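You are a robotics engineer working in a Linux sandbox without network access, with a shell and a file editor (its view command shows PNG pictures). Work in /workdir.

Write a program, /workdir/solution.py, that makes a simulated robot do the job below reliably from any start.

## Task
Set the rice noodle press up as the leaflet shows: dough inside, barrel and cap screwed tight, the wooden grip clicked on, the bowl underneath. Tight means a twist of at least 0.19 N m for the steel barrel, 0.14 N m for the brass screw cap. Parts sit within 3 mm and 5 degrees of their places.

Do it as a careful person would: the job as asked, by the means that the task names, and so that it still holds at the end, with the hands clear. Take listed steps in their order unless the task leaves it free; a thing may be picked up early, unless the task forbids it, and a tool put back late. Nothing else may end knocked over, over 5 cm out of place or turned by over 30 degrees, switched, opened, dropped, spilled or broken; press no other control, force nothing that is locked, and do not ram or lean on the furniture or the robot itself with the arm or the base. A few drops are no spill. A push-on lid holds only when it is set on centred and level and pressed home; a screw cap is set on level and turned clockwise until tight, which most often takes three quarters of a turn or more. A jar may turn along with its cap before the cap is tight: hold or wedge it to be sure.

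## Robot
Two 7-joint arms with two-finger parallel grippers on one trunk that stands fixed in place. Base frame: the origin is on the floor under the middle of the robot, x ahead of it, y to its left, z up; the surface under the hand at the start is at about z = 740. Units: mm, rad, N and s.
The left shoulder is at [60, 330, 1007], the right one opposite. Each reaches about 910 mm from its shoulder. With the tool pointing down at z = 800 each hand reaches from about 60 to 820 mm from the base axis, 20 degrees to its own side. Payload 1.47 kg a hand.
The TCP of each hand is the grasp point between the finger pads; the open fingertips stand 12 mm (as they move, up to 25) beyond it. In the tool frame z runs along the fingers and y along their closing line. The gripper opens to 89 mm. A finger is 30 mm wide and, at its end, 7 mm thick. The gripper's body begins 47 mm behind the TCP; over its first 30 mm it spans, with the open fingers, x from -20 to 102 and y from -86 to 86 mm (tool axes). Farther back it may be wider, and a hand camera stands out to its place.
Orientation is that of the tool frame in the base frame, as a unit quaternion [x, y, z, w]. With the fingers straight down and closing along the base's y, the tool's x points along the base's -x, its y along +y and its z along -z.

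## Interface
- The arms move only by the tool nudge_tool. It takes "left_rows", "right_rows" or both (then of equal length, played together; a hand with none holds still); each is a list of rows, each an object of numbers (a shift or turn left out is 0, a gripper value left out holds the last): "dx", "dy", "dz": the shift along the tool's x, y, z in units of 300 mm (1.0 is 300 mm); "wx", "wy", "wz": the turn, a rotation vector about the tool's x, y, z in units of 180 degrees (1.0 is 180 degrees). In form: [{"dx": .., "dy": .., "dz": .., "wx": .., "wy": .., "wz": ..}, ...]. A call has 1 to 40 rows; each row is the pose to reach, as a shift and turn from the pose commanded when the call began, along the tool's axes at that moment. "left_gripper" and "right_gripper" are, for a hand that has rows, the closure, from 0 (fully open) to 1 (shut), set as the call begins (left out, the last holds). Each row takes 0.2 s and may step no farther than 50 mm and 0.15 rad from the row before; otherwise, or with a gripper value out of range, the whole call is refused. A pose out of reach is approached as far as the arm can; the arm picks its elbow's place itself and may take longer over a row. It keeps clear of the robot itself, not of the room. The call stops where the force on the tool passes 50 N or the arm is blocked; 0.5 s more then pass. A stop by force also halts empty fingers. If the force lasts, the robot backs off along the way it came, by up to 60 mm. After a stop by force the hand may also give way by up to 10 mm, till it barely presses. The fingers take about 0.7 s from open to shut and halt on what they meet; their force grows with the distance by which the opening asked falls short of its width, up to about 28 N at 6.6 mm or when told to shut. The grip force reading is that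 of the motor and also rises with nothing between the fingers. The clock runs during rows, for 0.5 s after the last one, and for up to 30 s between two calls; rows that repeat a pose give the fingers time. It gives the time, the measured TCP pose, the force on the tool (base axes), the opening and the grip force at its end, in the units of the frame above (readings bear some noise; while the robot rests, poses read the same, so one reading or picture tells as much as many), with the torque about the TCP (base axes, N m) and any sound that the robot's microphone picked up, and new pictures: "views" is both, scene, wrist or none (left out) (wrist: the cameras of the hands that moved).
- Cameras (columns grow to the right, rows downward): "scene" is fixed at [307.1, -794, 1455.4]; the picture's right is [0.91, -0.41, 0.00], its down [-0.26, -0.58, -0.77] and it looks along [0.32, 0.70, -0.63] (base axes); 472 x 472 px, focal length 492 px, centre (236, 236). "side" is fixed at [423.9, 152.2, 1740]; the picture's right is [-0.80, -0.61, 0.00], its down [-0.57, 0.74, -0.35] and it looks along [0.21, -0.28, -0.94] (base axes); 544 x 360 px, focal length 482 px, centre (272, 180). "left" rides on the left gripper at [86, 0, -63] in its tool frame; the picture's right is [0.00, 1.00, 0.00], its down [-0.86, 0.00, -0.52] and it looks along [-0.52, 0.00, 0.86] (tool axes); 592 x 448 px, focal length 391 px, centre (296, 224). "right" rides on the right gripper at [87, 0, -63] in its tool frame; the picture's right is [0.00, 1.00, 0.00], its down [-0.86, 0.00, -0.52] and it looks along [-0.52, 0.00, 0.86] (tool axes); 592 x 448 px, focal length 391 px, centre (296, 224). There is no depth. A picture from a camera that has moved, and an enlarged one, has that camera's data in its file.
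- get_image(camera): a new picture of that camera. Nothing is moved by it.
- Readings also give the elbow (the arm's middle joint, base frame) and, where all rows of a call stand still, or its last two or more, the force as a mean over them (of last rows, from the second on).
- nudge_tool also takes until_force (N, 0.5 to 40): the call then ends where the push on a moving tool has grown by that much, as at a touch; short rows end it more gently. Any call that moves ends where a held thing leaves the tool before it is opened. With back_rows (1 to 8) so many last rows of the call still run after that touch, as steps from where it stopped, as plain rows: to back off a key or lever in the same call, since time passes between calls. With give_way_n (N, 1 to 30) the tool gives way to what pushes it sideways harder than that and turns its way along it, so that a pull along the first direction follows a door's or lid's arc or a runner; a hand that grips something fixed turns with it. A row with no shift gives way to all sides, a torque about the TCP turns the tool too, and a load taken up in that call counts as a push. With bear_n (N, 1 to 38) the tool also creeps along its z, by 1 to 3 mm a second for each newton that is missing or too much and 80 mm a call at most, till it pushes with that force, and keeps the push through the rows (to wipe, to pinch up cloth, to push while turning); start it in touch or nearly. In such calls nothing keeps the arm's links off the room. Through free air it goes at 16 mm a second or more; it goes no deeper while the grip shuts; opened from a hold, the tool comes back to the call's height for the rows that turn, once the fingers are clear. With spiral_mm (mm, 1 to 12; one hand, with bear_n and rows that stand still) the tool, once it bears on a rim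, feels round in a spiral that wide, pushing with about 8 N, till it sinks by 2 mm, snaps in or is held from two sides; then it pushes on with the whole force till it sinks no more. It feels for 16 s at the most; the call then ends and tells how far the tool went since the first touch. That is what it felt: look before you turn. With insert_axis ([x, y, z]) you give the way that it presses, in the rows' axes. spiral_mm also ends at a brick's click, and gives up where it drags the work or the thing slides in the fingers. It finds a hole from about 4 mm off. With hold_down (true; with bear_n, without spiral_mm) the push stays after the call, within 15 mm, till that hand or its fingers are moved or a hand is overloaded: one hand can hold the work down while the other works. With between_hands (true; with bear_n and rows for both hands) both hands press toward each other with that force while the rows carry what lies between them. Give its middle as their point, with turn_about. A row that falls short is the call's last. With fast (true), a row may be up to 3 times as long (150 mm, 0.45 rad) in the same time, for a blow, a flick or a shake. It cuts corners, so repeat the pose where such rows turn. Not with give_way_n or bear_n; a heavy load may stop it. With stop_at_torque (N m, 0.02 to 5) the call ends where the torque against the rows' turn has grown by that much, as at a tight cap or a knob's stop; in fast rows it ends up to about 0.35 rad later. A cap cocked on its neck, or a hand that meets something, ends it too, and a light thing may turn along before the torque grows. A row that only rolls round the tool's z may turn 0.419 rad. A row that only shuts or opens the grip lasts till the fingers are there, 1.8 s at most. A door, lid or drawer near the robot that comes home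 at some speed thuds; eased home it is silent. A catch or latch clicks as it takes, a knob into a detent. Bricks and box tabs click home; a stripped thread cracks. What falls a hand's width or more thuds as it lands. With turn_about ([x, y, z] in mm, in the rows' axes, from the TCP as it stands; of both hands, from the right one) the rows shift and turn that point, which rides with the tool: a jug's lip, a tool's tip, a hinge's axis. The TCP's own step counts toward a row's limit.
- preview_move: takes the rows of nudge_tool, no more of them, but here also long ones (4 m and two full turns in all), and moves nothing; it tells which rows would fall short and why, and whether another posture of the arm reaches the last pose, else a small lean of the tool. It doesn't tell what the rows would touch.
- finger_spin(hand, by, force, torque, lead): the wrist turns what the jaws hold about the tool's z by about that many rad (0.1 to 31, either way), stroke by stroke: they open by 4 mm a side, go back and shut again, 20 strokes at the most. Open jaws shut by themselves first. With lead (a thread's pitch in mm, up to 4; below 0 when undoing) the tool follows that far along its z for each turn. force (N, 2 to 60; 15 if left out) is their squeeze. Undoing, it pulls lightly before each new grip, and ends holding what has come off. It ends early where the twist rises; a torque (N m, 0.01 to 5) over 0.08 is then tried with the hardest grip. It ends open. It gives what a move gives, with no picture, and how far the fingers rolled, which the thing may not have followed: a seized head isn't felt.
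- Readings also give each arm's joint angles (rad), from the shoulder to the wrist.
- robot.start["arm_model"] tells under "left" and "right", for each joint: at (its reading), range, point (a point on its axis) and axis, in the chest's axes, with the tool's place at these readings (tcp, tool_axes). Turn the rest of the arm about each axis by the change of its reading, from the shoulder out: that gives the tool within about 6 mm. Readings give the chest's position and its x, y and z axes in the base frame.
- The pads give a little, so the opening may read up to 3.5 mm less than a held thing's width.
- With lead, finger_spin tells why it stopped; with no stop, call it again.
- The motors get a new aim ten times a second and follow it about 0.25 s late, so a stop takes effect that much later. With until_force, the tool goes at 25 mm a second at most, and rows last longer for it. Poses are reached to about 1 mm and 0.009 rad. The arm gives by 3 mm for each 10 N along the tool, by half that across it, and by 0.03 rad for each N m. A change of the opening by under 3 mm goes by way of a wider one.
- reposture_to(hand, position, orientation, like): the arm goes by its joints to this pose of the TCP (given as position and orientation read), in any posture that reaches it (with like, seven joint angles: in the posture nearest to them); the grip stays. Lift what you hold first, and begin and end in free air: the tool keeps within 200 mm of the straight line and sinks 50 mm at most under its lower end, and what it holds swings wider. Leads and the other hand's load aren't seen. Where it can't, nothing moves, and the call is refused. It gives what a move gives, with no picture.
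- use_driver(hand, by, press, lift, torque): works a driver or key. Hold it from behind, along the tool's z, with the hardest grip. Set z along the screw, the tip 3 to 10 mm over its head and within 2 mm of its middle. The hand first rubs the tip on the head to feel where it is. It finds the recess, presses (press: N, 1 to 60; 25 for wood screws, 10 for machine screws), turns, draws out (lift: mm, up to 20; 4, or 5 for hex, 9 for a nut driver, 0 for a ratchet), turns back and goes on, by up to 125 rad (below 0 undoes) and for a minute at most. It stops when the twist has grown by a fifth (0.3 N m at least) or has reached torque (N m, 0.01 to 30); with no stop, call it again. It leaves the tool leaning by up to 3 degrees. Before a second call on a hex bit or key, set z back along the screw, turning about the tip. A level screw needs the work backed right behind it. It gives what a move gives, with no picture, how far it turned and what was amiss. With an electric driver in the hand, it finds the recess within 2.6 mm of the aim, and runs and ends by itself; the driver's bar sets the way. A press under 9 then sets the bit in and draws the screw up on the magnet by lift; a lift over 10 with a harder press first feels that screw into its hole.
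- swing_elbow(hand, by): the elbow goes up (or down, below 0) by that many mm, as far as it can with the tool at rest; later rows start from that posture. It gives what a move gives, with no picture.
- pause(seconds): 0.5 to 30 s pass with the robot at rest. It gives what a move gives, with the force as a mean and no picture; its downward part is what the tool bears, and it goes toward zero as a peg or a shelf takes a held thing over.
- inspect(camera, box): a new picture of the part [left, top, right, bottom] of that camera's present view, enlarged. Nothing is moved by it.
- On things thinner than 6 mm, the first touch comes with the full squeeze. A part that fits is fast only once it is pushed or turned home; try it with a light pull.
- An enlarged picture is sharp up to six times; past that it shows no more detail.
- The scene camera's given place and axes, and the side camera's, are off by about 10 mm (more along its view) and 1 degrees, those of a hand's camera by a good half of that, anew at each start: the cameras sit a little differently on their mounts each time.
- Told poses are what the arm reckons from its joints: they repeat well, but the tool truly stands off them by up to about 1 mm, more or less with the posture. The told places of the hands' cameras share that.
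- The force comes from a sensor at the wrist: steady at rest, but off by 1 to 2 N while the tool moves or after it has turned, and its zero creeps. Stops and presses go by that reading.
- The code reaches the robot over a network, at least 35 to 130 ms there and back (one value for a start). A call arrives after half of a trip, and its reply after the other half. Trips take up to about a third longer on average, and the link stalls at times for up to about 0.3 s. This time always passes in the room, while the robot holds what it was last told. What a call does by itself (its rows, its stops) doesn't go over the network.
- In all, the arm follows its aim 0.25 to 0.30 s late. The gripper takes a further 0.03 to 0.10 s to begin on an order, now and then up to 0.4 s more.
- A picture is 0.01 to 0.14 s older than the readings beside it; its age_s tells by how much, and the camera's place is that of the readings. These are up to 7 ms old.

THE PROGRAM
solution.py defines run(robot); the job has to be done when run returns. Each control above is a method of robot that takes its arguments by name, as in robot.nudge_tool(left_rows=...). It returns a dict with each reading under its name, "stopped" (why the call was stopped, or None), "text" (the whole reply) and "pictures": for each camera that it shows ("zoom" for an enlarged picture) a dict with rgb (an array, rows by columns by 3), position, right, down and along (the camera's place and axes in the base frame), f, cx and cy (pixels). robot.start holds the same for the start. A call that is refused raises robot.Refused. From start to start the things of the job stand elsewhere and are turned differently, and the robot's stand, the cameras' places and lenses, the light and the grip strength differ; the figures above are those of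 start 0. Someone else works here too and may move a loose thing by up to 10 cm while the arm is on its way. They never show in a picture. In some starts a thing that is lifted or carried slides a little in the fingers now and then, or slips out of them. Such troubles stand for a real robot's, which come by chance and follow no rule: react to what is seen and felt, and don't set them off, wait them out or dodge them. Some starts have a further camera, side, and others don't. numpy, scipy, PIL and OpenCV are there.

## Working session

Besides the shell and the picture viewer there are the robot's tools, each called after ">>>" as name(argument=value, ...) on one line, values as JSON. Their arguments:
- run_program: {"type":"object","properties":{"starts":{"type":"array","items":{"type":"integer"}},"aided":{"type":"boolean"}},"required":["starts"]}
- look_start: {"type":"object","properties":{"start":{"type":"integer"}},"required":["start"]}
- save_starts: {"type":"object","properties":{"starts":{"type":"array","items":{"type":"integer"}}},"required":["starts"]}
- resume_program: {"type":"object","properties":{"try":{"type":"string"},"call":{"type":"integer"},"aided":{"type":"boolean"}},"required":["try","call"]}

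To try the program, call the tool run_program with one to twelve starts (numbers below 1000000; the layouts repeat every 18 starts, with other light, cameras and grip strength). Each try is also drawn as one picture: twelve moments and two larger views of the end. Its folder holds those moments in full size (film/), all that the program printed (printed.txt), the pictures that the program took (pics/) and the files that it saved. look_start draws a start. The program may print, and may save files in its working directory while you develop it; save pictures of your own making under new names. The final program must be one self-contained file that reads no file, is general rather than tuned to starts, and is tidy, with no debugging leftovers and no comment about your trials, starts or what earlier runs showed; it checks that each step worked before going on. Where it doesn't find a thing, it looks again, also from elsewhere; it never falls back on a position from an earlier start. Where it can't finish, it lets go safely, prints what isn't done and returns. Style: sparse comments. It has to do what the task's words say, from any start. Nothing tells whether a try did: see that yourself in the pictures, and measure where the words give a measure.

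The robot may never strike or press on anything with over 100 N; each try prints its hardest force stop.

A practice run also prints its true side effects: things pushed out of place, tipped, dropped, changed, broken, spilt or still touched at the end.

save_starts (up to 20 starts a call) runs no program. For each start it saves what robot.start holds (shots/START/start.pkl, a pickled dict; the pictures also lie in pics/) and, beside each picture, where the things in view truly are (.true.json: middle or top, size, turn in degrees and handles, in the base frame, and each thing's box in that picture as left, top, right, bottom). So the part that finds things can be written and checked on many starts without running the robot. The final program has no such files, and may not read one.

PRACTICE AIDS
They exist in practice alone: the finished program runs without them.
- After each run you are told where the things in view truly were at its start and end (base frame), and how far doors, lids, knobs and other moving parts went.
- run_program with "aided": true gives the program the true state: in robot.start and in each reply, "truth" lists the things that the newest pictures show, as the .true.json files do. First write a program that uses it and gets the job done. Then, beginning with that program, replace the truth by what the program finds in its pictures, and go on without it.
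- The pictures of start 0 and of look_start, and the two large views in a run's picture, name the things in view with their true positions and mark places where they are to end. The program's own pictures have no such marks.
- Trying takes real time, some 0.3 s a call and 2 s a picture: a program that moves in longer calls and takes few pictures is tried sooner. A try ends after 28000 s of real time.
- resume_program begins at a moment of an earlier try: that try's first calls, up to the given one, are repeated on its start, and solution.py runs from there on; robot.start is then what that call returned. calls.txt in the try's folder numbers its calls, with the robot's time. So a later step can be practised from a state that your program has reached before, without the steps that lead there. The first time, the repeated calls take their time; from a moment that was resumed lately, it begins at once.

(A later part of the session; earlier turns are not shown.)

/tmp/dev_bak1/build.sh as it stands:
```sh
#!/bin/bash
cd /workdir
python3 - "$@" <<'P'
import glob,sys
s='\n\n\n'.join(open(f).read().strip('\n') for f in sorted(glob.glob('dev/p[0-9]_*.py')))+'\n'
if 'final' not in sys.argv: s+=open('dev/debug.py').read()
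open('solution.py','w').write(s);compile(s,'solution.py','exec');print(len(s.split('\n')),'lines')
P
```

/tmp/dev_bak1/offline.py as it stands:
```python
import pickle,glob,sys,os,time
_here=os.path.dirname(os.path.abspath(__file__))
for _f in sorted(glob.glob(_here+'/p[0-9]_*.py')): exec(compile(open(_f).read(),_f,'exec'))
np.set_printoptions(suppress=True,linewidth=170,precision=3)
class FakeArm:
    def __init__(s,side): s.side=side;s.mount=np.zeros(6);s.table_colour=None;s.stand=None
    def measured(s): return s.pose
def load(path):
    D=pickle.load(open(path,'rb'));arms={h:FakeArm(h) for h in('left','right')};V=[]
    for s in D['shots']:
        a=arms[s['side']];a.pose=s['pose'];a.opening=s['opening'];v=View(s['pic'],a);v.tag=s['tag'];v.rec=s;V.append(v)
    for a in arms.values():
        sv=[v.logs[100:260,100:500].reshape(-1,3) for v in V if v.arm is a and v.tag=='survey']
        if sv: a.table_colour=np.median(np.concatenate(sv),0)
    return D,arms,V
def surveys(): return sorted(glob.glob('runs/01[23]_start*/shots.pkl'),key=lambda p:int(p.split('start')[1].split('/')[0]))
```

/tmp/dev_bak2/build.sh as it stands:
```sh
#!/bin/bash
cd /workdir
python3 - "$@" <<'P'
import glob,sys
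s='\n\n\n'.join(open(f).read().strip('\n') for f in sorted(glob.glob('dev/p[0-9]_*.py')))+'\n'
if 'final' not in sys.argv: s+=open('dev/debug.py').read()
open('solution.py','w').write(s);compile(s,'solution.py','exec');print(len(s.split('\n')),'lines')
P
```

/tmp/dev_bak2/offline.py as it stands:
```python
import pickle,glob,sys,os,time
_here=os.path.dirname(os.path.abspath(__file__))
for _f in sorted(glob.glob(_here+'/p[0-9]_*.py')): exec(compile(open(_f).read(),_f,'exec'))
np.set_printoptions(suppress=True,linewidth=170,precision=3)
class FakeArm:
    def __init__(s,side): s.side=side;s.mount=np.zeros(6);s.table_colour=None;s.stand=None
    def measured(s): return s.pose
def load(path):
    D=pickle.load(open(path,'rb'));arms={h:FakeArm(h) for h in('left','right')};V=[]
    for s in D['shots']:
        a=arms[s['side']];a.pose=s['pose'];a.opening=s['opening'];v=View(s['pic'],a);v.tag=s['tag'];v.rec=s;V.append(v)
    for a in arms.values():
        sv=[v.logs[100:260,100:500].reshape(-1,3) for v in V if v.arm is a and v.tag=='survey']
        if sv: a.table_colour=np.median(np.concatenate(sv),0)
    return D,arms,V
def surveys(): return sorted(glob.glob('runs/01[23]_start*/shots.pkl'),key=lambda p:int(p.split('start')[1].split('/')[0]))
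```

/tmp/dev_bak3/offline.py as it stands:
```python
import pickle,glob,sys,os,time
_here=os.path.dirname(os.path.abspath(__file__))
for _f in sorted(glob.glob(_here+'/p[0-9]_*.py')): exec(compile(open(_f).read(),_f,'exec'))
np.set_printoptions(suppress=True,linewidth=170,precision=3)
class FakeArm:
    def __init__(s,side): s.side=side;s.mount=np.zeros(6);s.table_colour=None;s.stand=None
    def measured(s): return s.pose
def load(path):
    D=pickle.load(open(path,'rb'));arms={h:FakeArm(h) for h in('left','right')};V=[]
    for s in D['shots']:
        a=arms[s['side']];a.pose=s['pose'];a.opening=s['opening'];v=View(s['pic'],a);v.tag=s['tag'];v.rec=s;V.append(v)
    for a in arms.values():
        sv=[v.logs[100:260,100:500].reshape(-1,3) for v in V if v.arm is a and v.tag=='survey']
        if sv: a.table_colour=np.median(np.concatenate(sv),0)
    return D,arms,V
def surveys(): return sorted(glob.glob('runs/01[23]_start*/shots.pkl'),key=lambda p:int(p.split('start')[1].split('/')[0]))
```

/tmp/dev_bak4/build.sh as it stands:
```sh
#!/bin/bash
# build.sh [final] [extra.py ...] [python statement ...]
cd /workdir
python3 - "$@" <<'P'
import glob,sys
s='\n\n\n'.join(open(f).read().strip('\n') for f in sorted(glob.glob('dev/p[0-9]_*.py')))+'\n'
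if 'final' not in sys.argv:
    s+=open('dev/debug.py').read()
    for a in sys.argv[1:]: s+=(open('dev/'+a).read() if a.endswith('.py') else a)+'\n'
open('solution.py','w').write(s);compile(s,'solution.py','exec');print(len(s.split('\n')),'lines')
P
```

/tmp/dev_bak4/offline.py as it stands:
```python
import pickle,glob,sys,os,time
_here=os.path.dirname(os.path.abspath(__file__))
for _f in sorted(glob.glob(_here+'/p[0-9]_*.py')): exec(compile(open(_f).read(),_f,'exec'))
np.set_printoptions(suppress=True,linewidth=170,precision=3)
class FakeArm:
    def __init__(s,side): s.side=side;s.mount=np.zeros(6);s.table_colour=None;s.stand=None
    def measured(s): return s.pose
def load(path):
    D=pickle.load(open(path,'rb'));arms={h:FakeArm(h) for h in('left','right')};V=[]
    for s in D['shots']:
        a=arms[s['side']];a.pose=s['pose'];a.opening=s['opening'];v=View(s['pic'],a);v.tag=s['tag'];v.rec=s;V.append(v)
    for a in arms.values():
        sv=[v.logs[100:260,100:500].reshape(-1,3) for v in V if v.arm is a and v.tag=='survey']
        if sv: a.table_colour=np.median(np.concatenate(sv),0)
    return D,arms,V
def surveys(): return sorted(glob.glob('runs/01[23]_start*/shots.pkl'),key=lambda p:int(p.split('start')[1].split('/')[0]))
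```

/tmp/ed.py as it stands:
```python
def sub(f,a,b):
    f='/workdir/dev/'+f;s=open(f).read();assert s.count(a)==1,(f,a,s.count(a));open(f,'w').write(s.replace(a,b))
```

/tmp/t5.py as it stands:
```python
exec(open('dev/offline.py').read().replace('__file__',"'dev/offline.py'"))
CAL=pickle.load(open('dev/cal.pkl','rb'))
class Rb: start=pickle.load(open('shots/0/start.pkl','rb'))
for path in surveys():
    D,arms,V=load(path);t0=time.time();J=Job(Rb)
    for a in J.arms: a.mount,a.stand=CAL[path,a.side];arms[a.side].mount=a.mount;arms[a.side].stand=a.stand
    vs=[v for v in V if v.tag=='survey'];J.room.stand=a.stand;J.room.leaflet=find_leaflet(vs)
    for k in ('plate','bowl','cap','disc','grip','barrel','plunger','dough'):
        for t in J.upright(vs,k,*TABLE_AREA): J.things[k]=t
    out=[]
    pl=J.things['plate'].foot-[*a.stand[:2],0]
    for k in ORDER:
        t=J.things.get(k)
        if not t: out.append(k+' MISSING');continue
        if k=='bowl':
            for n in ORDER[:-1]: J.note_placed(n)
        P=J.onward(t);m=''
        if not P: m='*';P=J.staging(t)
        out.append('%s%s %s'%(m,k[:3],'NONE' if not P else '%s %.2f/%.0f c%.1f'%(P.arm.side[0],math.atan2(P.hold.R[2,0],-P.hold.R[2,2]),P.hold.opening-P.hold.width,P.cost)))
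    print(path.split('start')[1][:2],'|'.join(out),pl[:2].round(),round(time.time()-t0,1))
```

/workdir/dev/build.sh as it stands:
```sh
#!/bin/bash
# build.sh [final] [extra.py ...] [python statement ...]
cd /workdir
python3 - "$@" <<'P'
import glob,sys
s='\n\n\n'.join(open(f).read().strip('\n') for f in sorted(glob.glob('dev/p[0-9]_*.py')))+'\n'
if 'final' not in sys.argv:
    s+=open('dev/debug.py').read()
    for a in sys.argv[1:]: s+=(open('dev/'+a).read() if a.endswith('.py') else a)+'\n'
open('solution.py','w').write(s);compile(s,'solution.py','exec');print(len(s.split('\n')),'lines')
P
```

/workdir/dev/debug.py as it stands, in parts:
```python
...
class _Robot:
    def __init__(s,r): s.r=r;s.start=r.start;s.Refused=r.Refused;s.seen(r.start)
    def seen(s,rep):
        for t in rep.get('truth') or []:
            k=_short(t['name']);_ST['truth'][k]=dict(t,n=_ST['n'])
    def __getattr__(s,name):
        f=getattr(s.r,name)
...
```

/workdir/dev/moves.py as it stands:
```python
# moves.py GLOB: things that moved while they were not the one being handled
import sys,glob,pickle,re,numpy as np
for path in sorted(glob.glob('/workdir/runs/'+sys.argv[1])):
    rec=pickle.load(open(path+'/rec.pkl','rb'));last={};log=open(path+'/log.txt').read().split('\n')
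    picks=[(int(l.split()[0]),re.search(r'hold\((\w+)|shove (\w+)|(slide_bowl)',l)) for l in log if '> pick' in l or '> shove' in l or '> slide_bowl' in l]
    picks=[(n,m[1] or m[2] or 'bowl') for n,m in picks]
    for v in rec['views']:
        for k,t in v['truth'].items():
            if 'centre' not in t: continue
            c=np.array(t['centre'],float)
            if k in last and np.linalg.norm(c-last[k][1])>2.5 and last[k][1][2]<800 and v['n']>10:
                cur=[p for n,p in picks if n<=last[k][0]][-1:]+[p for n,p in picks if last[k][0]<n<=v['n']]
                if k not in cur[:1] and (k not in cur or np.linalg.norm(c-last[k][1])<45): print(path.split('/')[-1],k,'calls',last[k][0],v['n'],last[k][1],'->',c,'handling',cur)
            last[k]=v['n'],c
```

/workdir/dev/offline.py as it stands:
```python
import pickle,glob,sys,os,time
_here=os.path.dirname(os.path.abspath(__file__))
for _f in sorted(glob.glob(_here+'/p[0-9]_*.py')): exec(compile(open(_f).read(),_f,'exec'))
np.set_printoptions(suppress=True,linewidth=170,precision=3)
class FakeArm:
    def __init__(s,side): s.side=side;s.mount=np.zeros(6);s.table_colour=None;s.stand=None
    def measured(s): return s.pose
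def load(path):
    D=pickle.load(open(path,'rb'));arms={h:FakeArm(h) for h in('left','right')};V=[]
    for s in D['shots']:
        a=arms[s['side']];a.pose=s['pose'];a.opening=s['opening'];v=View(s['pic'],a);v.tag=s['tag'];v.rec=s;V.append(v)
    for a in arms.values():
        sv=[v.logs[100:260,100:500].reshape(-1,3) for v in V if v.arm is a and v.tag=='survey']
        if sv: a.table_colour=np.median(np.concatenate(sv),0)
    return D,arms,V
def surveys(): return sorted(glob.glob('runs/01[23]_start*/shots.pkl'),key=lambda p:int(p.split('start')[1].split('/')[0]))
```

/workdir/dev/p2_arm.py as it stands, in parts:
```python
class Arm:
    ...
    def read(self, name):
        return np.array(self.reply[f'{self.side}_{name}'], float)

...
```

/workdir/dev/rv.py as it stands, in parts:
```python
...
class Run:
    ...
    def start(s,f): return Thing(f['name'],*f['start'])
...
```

```bash
cd /workdir; while pgrep -f t5.py >/dev/null; do sleep 3; done; cat /tmp/o1
```

```text
0/ dis l 0.32/15 c0.9|bar r 0.00/15 c0.0|dou r 0.08/15 c0.4|plu r 0.16/15 c0.1|cap r 0.08/15 c0.0|gri r 0.40/15 c3.0|bow r -0.00/24 c1.0 [ 34. 241.] 6.0
1/ dis l 0.08/15 c0.2|bar l 0.24/15 c2.3|dou l 0.24/15 c0.3|plu r 0.24/15 c0.3|cap r 0.24/15 c0.3|gri r 0.32/15 c0.4|bow r -0.00/24 c1.2 [102. 202.] 6.8
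2/ dis l 0.08/15 c0.2|bar l 0.16/15 c0.2|dou l 0.24/15 c0.4|plu r 0.24/15 c0.3|cap r 0.24/15 c0.3|*gri r 0.84/15 c5.9|bow r -0.00/24 c1.2 [-13. 227.] 9.4
3/ dis l 0.16/15 c0.4|bar l 0.32/15 c0.6|dou l 0.32/15 c0.6|plu r 0.40/15 c0.7|cap r 0.16/15 c0.1|gri r 0.16/15 c0.4|bow r 0.18/24 c1.0 [ 71. 265.] 7.3
4/ dis l 0.32/15 c2.1|bar l 0.32/15 c0.9|*dou r 0.24/15 c1.2|plu r 0.08/15 c0.0|cap r 0.08/15 c0.0|gri r 0.16/15 c0.1|bow r 0.18/24 c1.0 [ 81. 211.] 9.5
5/ dis l 0.08/15 c0.2|bar l 0.16/15 c0.2|dou l 0.24/15 c0.3|plu l 0.40/8 c7.3|cap r 0.24/15 c0.3|gri r 0.24/15 c0.3|bow r -0.00/24 c1.2 [ 81. 212.] 7.0
6/ dis l 0.40/15 c1.3|bar r 0.24/15 c0.7|dou l 0.16/15 c0.1|plu r 0.32/15 c0.6|cap r 0.32/15 c0.6|gri r 0.32/15 c0.6|bow r 0.36/24 c1.6 [ 80. 210.] 6.6
7/ dis r 0.08/15 c0.6|bar l 0.32/15 c0.9|dou r 0.08/15 c0.1|plu r 0.08/15 c0.1|cap r 0.08/15 c0.0|*gri r 0.24/15 c0.5|bow r -0.00/24 c1.0 [ 81. 209.] 7.8
8/ dis l 0.08/15 c0.0|bar l 0.00/15 c0.0|dou l 0.00/15 c0.0|plu l 0.40/15 c1.4|cap l 0.00/15 c0.0|gri l 0.24/15 c0.2|bow l -0.00/24 c1.0 [ 81. 211.] 5.4
9/ dis l 0.08/15 c0.1|bar l 0.00/15 c0.0|dou l 0.00/15 c0.0|plu l 0.00/15 c0.7|cap l 0.00/15 c0.1|gri l 0.24/15 c0.2|bow l 0.48/24 c2.4 [ 80. 210.] 5.9
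10 dis l 0.32/15 c0.3|bar l 0.08/15 c0.0|*dou l 0.00/15 c6.9|plu r 0.32/15 c0.6|cap r 0.32/15 c0.7|gri r 0.32/15 c0.6|bow r -0.00/24 c1.6 [ 81. 210.] 11.5
11 dis l 0.16/15 c0.1|bar l 0.00/15 c0.0|dou l 0.08/15 c0.0|plu l 0.40/15 c0.7|cap l 0.08/15 c0.1|gri l 0.40/15 c6.2|bow r 0.36/24 c2.0 [ 80. 212.] 7.8
12 dis l 0.08/15 c0.2|bar l 0.16/15 c0.2|dou l 0.24/15 c0.3|plu l 0.40/15 c0.9|cap r 0.24/15 c0.3|gri r 0.24/15 c0.3|bow r 0.18/24 c1.2 [ 80. 210.] 6.7
13 dis l 0.08/15 c0.2|bar l 0.16/15 c0.2|dou l 0.40/15 c0.9|plu l 0.24/15 c0.3|cap r 0.24/15 c0.5|gri r 0.24/15 c0.3|bow r -0.00/24 c1.2 [ 81. 211.] 5.9
14 dis l 0.08/15 c0.2|bar l 0.32/15 c0.6|dou l 0.16/15 c0.3|plu l 0.24/15 c0.4|cap r 0.24/15 c0.5|gri r 0.24/15 c0.3|bow r -0.00/24 c1.2 [ 79. 211.] 6.4
15 dis l 0.08/15 c0.2|bar l 0.16/15 c0.2|dou l 0.24/15 c0.3|plu r 0.24/15 c0.3|*cap l 0.18/15 c9.0|gri l 0.24/15 c0.4|bow r -0.00/24 c1.2 [  6. 178.] 7.4
16 dis l 0.08/15 c0.2|bar l 0.16/15 c0.3|dou l 0.24/15 c0.3|plu l 0.32/15 c0.5|cap r 0.24/15 c0.3|gri r 0.24/15 c0.3|bow r 0.36/24 c1.3 [ 80. 210.] 5.9
17 dis l 0.24/15 c2.0|bar l 0.16/15 c0.2|dou l 0.24/15 c0.3|plu r 0.24/15 c0.8|cap r 0.24/15 c0.3|gri l 0.32/15 c0.5|bow r -0.00/24 c1.2 [ 80. 210.] 5.2
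```

```bash
cd /workdir; python3 - <<'E'
exec(open('/tmp/ed.py').read())
sub('debug.py',"    def __init__(s,r): s.r=r;s.start=r.start;s.Refused=r.Refused;s.seen(r.start)\n","""    def __init__(s,r):
        s.r=r;s.start=dict(r.start);s.Refused=r.Refused;s.seen(r.start);s.start['pictures']=dict(s.start.get('pictures') or {})
        for h in('left','right'):
            if h not in s.start['pictures']: s.start['pictures'][h]=r.get_image(camera=h)['pictures'][h];_REC['skip']=_REC.get('skip',0)+1
""")
E
sed -i "s/s.files=sorted(\(.*\))$/s.files=sorted(\1)[s.rec.get('skip',0):]/" dev/rv.py; grep -n "s.files=" dev/rv.py; dev/build.sh; sed -n 57,61p runs/027_start9/calls.txt
```

```text
7:        s.files=sorted(f for f in glob.glob(path+'/pics/*.png') if not os.path.basename(f).startswith('000') and not f.endswith(('scene.png','side.png')))[s.rec.get('skip',0):]
1823 lines
57 142.6 s get_image
58 147.1 s nudge_tool
59 147.3 s get_image
60 181.7 s nudge_tool
61 186.9 s reposture_to
```

>>> resume_program(try="027_start9", call=58, aided=true)

```text
start 9: the program ran to its end; ended at 802 s after 261 calls; force stops 0; side effects: none; picture: runs/030_start9/film.png
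truly, at the start (base frame, mm): brass noodle disc middle [726.0, 187.0, 748.0], turned 50.0 degrees; roll of rice dough middle [640.0, 479.0, 762.0], turned 22.0 degrees; press plunger middle [510.0, -72.0, 782.0], turned -3.0 degrees; blue-rimmed rice bowl middle [748.0, -130.0, 763.0], turned -105.0 degrees; steel barrel middle [568.0, 198.0, 787.0], turned -118.0 degrees; brass screw cap middle [503.0, 66.0, 750.0], turned 106.0 degrees; wooden palm grip middle [752.0, 280.0, 759.0], turned 52.0 degrees; blue dough plate middle [730.0, 410.0, 742.0], turned -90.0 degrees
truly, at the end (base frame, mm): brass noodle disc middle [650.0, 201.0, 833.0], turned 66.0 degrees; roll of rice dough middle [650.0, 199.0, 863.0], turned -20.0 degrees; press plunger middle [651.0, 201.0, 928.0], turned 28.0 degrees; blue-rimmed rice bowl middle [649.0, 201.0, 763.0], turned -131.0 degrees; steel barrel middle [650.0, 200.0, 873.0], turned -118.0 degrees; brass screw cap middle [650.0, 200.0, 919.0], turned 127.0 degrees; wooden palm grip middle [651.0, 201.0, 978.0], turned 53.0 degrees
t 802 calls 259
```

```bash
cd /workdir; awk '$1<=110' runs/030_start9/log.txt | grep -v "fit verify" | sed -e 's/ \+/ /g' | cut -c1-190 | head -70; python3 dev/moves.py '030_*'
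```

```text
 0 0.0 > survey
 2 157.0 reposture [-0.625, -0.733, 0.089, 2.445, 0.087, 1.23, -0.129] None
 30 215.6 plate[730. 410. 740.]^0 s1.00 m32 bowl[ 748.9 -130.3 740. ]^0 s0.94 m139 cap[502.6 65.4 740. ]^0 s1.00 m46 grip[751.4 280. 740. ]^0 s1.00 m34 barrel[568. 197.1 740. ]^0 s0.83 m82 p
 30 215.6 left [649.77 199.91 0. ] [-7.86 1.96 -1.05 -0.01 0. 0. ]
 30 215.6 right [650.15 200.25 0. ] [ 1.65 3.49 -4.02 0.01 0. -0. ]
 30 215.6 > ready dough
 30 215.6 > search disc
 30 215.6 > seated disc
 34 225.9 fit seated disc s=0.00 m=14 foot [649.8 199.9 819.5] d [ 0. 0. -5.5] da 0.000 lean 0.0 | err [-22.2 10.9 79.5] prior [-22.2 10.9 85. ] tilt 0
 34 225.9 < seated False 
 51 253.0 > examine disc [684. 186. 750.]
 53 264.3 reposture [-0.625, -0.73, 0.093, 2.445, 0.084, 1.227, -0.119] None
 61 276.6 < examine disc[671.6 188.5 739.8]^0 s0.99 m63 | err [-0.4 -0.5 -0.2] tilt 0 age 0
 61 276.6 < search True 
 61 276.6 > search dough
 61 276.6 > examine dough [639.4 478.9 762.5]
 69 300.0 < examine dough[640. 478.6 740.3]^0 s0.91 m61 | err [ 0. -0.4 0.8] tilt 0 age 0
 69 300.0 < search True 
 69 300.0 > ready plunger
 69 300.0 > ready cap
 69 300.0 > ready grip
 69 300.0 > fit_part disc
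 69 300.0 > ready disc
 69 300.0 > staging disc[671.6 188.5 740. ]^0 s0.99 m63
 69 300.0 > clearing disc[671.6 188.5 740. ]^0 s0.99 m63 110 {'disc'}
 69 300.0 > staging barrel[568. 197.1 740. ]^0 s0.83 m82 [671.6 188.5 748. ]
 69 300.0 < staging plan(L hold(barrel 0.00 o65) yaw -0.2 cost 0.0 -> barrel[500. 360. 740.]^0 s0.00 m0) 
 69 300.0 < clearing plan(L hold(barrel 0.00 o65) yaw -0.2 cost 0.0 -> barrel[500. 360. 740.]^0 s0.00 m0) 
 69 300.0 > pick plan(L hold(barrel 0.00 o65) yaw -0.2 cost 0.0 -> barrel[500. 360. 740.]^0 s0.00 m0)
 71 339.6 reposture [-0.628, -0.733, 0.094, 2.445, 0.087, 1.229, -0.124] None
 80 352.1 > set_down L [499.5 360. 824.7] R
 82 357.7 stop: row 12 (left hand): touch [499.2, 359.9, 824.7] [-0.4, 0.4, -2.1] 50.0
 85 360.6 > staging disc[671.6 188.5 740. ]^0 s0.99 m63
 85 360.6 > clearing disc[671.6 188.5 740. ]^0 s0.99 m63 110 {'barrel', 'disc'}
 85 360.6 > shove disc[671.6 188.5 740. ]^0 s0.99 m63 stroke(R lean 1.09 [641. 188. 786.]->[536. 188. 786.] drag True w98)
 90 406.3 > drag R [-105. -0.1 0. ]
 91 408.0 stop: row 6 (right hand): touch [641.3, 188.0, 780.3] [-0.5, 0.1, 0.9] 0.0
 95 414.9 > search disc
 95 414.9 > examine disc [566.6 188.4 748. ]
 105 439.1 < examine disc[568.5 188.7 739.8]^0 s1.00 m95 | err [-0.5 -0.3 -0.2] tilt 0 age 0
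 105 439.1 < search True 
 105 439.1 > pick plan(L hold(disc 0.16 o57) yaw -0.3 cost 0.1 -> disc[649.8 199.9 849. ]^0 s0.00 m0)
```

```bash
cd /workdir; ls; ls dev; wc -l dev/p*.py; cat dev/build.sh
```

```text
dev
pics
runs
shots
solution.py
start0
view
ba0.py
ba1.py
build.sh
cal.pkl
collect.py
debug.py
e_drop.py
e_survey.py
h1.py
inject.py
lib0.py
lib1.py
mkres.py
mont.py
moves.py
offline.py
ortho.py
p1_base.py
p2_arm.py
p3_view.py
p4_things.py
p5_room.py
p6_job.py
rv.py
show.py
sum.py
t_drop.py
t_exam.py
t_fits.py
x0.npy
x_drag.py
x_reach.py
x_res.py
x_seated.py
   89 dev/p1_base.py
  209 dev/p2_arm.py
  173 dev/p3_view.py
  321 dev/p4_things.py
  363 dev/p5_room.py
  576 dev/p6_job.py
 1731 total
#!/bin/bash
# build.sh [final] [extra.py ...] [python statement ...]
cd /workdir
python3 - "$@" <<'P'
import glob,sys
s='\n\n\n'.join(open(f).read().strip('\n') for f in sorted(glob.glob('dev/p[0-9]_*.py')))+'\n'
if 'final' not in sys.argv:
    s+=open('dev/debug.py').read()
    for a in sys.argv[1:]: s+=(open('dev/'+a).read() if a.endswith('.py') else a)+'\n'
open('solution.py','w').write(s);compile(s,'solution.py','exec');print(len(s.split('\n')),'lines')
P
```

```bash
cd /workdir; cat dev/p1_base.py dev/p2_arm.py
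```

```text
"""Assembles the rice noodle press in the leaflet's order. Units: mm, rad, N."""
import collections
import contextlib
import functools
import itertools
import math
from dataclasses import dataclass, replace

import cv2
import numpy as np
from scipy.ndimage import gaussian_filter1d, maximum_filter, maximum_filter1d
from scipy.optimize import least_squares
from scipy.spatial.transform import Rotation

TABLE = 740.0
UP = np.array([0.0, 0.0, 1.0])
FLIP = np.diag([1.0, -1.0, -1.0])
YAWS = np.linspace(-math.pi, math.pi, 36, endpoint=False)
OPEN = 88.7
LONGEST = 632.0
MOST_LEAN = 1.1
FELL_SHORT = 'fell short'
CAMERA_AT = np.array([86.5, 0.0, -63.3])
CAMERA_AXES = np.array([[0.0, 1.0, 0.0], [-0.856, 0.0, -0.517], [-0.517, 0.0, 0.856]]).T
CAMERA_PITCH = 0.543

# The stand in its own frame: x across the bridge, y along it.
BRIDGE = (33.9, 82.85)
BRIDGE_TOP, BRIDGE_UNDER, COLLAR_TOP = TABLE + 85, TABLE + 75.4, TABLE + 93
OUTLET = 15.0
DOUGH_SHOULDER = BRIDGE_TOP + 58


class Trouble(Exception):
    """A step did not work out as meant."""


def norm(v):
    return float(np.linalg.norm(v))


def unit(v):
    return v / np.maximum(np.linalg.norm(v, axis=-1, keepdims=True), 1e-9)


def turn(v):
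    return Rotation.from_rotvec(v).as_matrix()


def turn_z(a):
    c, s = math.cos(a), math.sin(a)
    return np.array([[c, -s, 0], [s, c, 0], [0, 0, 1.0]])


def heading(a):
    return np.stack([np.cos(a), np.sin(a), np.zeros_like(a)], -1)


def wrap(a):
    return (a + math.pi) % (2 * math.pi) - math.pi


def angle(a, b):
    return math.atan2(norm(np.cross(a, b)), float(a @ b))


def swing(a, b):
    """Rotation vector of the shortest turn from direction a to b."""
    return unit(np.cross(a, b)) * angle(a, b)


def attitude(yaw, tilt=0.0, roll=0.0):
    """Fingers down and tilted toward yaw; without roll the camera is on that side."""
    return turn_z(yaw) @ turn([0, -tilt, 0]) @ FLIP @ turn_z(roll)


def ramp(x, zero, one):
    return np.clip((x - zero) / (one - zero), 0, 1)


def lattice(*axes):
    return np.stack(np.meshgrid(*axes, indexing='ij'), -1).reshape(-1, len(axes)).astype(float)


def fingertip(width):
    """How far the fingertips stand beyond the TCP; they ride on 55 mm links."""
    return math.sqrt(55 ** 2 - (width / 2 - 8.9) ** 2) - 30.0


class Arm:
    """One arm, with an estimate of the pose that it was last told."""

    def __init__(self, robot, side):
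        self.robot, self.side = robot, side
        self.sign = 1 if side == 'left' else -1
        self.shoulder = np.array([60.0, 330.0 * self.sign, 1007.0])
        self.reply = robot.start
        self.p, self.R = self.measured()
        self.mount = np.zeros(6)
        self.table_colour = None
        self.stand = None
        self.hold = None
        self.origin = None
        self.sounds = []

    def read(self, name):
        return np.array(self.reply[f'{self.side}_{name}'], float)

    def measured(self):
        return self.read('position'), Rotation.from_quat(self.read('orientation')).as_matrix()

    @property
    def opening(self):
        return float(self.read('opening'))

    @property
    def empty(self):
        return self.opening < 1.5

    def is_at(self, p, R):
        here, axes = self.measured()
        return norm(here - p) < 6 and Rotation.from_matrix(axes.T @ R).magnitude() < 0.04

    def twisted(self):
        """Whether the elbow has swung far out or the wrist has turned over."""
        joints = self.read('joint angles')
        return abs(joints[2]) > 0.9 or abs(joints[4]) > 1.3 or joints[5] < 0

    def azimuth(self, p):
        return math.atan2(p[1] - self.shoulder[1], p[0] - self.shoulder[0])

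    def wrist(self, p, R):
        z = R[:, 2]
        knee = p - 247 * z
        out = knee - self.shoulder
        return knee - 76 * unit(out - (out @ z) * z)

    def forearm(self, p, R):
        """Points that the forearm may pass through; behind a tool that leans far, it may hang low."""
        z = R[:, 2]
        wrists, elbows = [self.wrist(p, R)], [self.shoulder + 200 * UP]
        for a in (-0.8, 0, 0.8) if angle(z, -UP) > 0.65 else ():
            wrists.append(p - 247 * z + 76 * turn(a * z) @ unit(z[2] * z - UP))
            elbows.append(self.shoulder + 50 * UP)
        return np.concatenate([w + unit(e - w) * np.arange(0, 200, 45)[:, None] for w, e in zip(wrists, elbows)])

    def stretch(self, p, R):
        """Distance from shoulder to wrist; 649 with the arm straight."""
        return norm(self.wrist(p, R) - self.shoulder)

    def effort(self, p, R):
        """How awkward the pose is for the arm; infinite if it will not do."""
        if -R[2, 2] < math.cos(MOST_LEAN):
            return math.inf
        wrist = self.wrist(p, R)
        stretch, across = norm(wrist - self.shoulder), max(-self.sign * self.azimuth(wrist) - 0.4, 0)
        roll = self.sign * (self.split(R, self.azimuth(p))[3] - self.azimuth(p))
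        if not 290 < stretch < LONGEST or wrist[0] < 190 or not (-1.7 if across else -2.3) < roll < 2.3:
            return math.inf
        return (max(stretch - 590, 0) / 30) ** 2 + (roll / 1.5) ** 2 + (across / 0.4) ** 2 + 2 * (1 + R[2, 2])

    def within_reach(self, p, R):
        """The pose, leaned about the fingertips if the arm is too short for it."""
        tips, axis = p + 20 * R[:, 2], np.cross(heading(self.azimuth(p)), UP)
        for _ in range(60):
            if self.stretch(p, R) <= LONGEST + 5:
                break
            R = turn(axis * 0.015) @ R
            p = tips - 20 * R[:, 2]
        return p, R

    def split(self, R, near):
        lean = swing(-UP, R[:, 2])
        x = turn(-lean) @ R[:, 0]
        return np.r_[lean, near + wrap(math.atan2(x[1], x[0]) - near)]

    def blend(self, p, R):
        """Attitudes on the way to R, turning the way that the last joint has room for."""
        a = self.split(self.R, self.azimuth(self.p) + self.sign * self.read('joint angles')[6])
        b = self.split(R, self.azimuth(p))

        def at(s):
            c = a + (b - a) * s
            return turn(c[:3]) @ turn_z(c[3]) @ FLIP
        return at, norm(b - a)

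    def note(self, reply):
        self.reply = reply
        if reply.get('heard'):
            self.sounds.append(str(reply['heard']))
        return reply

    def play(self, poses, width=None, **options):
        """Runs the poses as rows; returns why it stopped, or None."""
        rows = []
        for p, R in poses:
            step = np.r_[self.R.T @ (p - self.p) / 300, Rotation.from_matrix(self.R.T @ R).as_rotvec() / math.pi]
            rows.append(dict(zip(('dx', 'dy', 'dz', 'wx', 'wy', 'wz'), step.tolist())))
        options[f'{self.side}_rows'] = rows
        if width is not None:
            options[f'{self.side}_gripper'] = float(np.clip(1 - width / OPEN, 0, 1))
        stopped = self.note(self.robot.nudge_tool(**options))['stopped']
        p, R = self.measured()
        start, goal, aim = self.p, *poses[-1]
        way = goal - start
        off = Rotation.from_matrix(R @ aim.T).as_rotvec()
        if 'bear_n' in options or 'give_way_n' in options or norm(off) > 0.04:
            self.p, self.R = p, R
        elif stopped and 'until_force' in options:
            self.p, self.R = start + way * ((p - start) @ way) / max(way @ way, 1e-6), aim
        elif stopped:
            self.p, self.R = p, aim
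        else:
            trust = min(1.0, norm(way) / 120)
            self.p, self.R = goal + (p - goal) * trust, turn(off * 0.4 * trust) @ aim
        return stopped

    def follow(self, poses, width=None, **options):
        while poses:
            count = 1
            while (count < min(40, len(poses)) and norm(poses[count][0] - self.p) < 560
                   and np.trace(self.R.T @ poses[count][1]) > -0.7):
                count += 1
            stopped = self.play(poses[:count], width, **options)
            if stopped:
                return stopped
            goal, poses = poses[count - 1], poses[count:]
            if poses and norm(goal[0] - self.p) > 8:
                return FELL_SHORT
        return None

    def through(self, corners, step=30.0, width=None, rest=0, **options):
        """Moves through the poses, starting and ending gently."""
        corners = [(self.p, self.R)] + corners
        legs = [(a, b[0] - a[0], Rotation.from_matrix(a[1].T @ b[1]).as_rotvec()) for a, b in zip(corners, corners[1:])]
        ends = np.cumsum([0] + [max(norm(shift) / step, norm(w) / 0.1, 1e-6) for _, shift, w in legs])
        paces = np.ones(math.ceil(ends[-1]))
        if step > 10 and len(paces) > 1:
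            paces = np.r_[0.35, 0.7, paces[2:], 0.7, 0.35]
        poses = []
        for s in np.interp(np.cumsum(paces) / paces.sum() * ends[-1], ends, np.arange(len(ends))):
            k = min(int(s), len(legs) - 1)
            (p, R), shift, w = legs[k]
            poses.append(self.within_reach(p + shift * (s - k), R @ turn(w * (s - k))))
        return self.follow(poses + poses[-1:] * rest, width, **options)

    def line(self, p, R=None, **options):
        return self.through([(p, self.R if R is None else R)], **options)

    def settle(self, p, R=None):
        """Goes to a nearby pose and trims away what the readings show to be left."""
        self.line(p, R, step=12, rest=1)
        for _ in range(2):
            miss = p - self.measured()[0]
            if norm(miss) < 0.6:
                break
            self.line(self.p + miss * 0.8, rest=1)
        self.p = (self.p + p) / 2

    def feel(self, p, R=None, force=4.0, step=2.0):
        """Moves until a touch; returns whether there was one."""
        return bool(self.line(p, R, step=step, until_force=force))

    def grip(self, width):
        self.play([(self.p, self.R)], width)
        return self.opening

    def spin(self, **options):
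        reply = self.note(self.robot.finger_spin(hand=self.side, force=22, **options))
        self.p, self.R = self.measured()
        return reply

    def camera(self):
        """The camera's place and axes in the tool's frame."""
        return CAMERA_AT + CAMERA_AXES @ self.mount[:3], CAMERA_AXES @ turn(self.mount[3:])

    def aim(self, point, distance, R):
        """The TCP's place from which the camera looks at the point."""
        eye, axes = self.camera()
        return point - R @ (eye + distance * axes[:, 2])

    def look(self, point=None, radius=None):
        """A picture of the hand's camera, enlarged round the point if one is given."""
        if point is None:
            return View(self.robot.get_image(camera=self.side)['pictures'][self.side], self)
        whole = self.robot.start['pictures'][self.side]
        (p, R), (eye, axes) = self.measured(), self.camera()
        d = ((point - p) @ R - eye) @ axes
        size = np.array(whole['rgb'].shape[1::-1], float)
        half = size / 2 * np.clip(2 * radius * whole['f'] / max(d[2], 1) / size[1], 0.2, 1)
        middle = np.clip(size / 2 + whole['f'] * d[:2] / max(d[2], 1), half, size - half)
        box = np.r_[middle - half, middle + half].round().astype(int).tolist()
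        return View(self.robot.inspect(camera=self.side, box=box)['pictures']['zoom'], self)

    def carried(self):
        return self.hold.thing(*self.measured())
```

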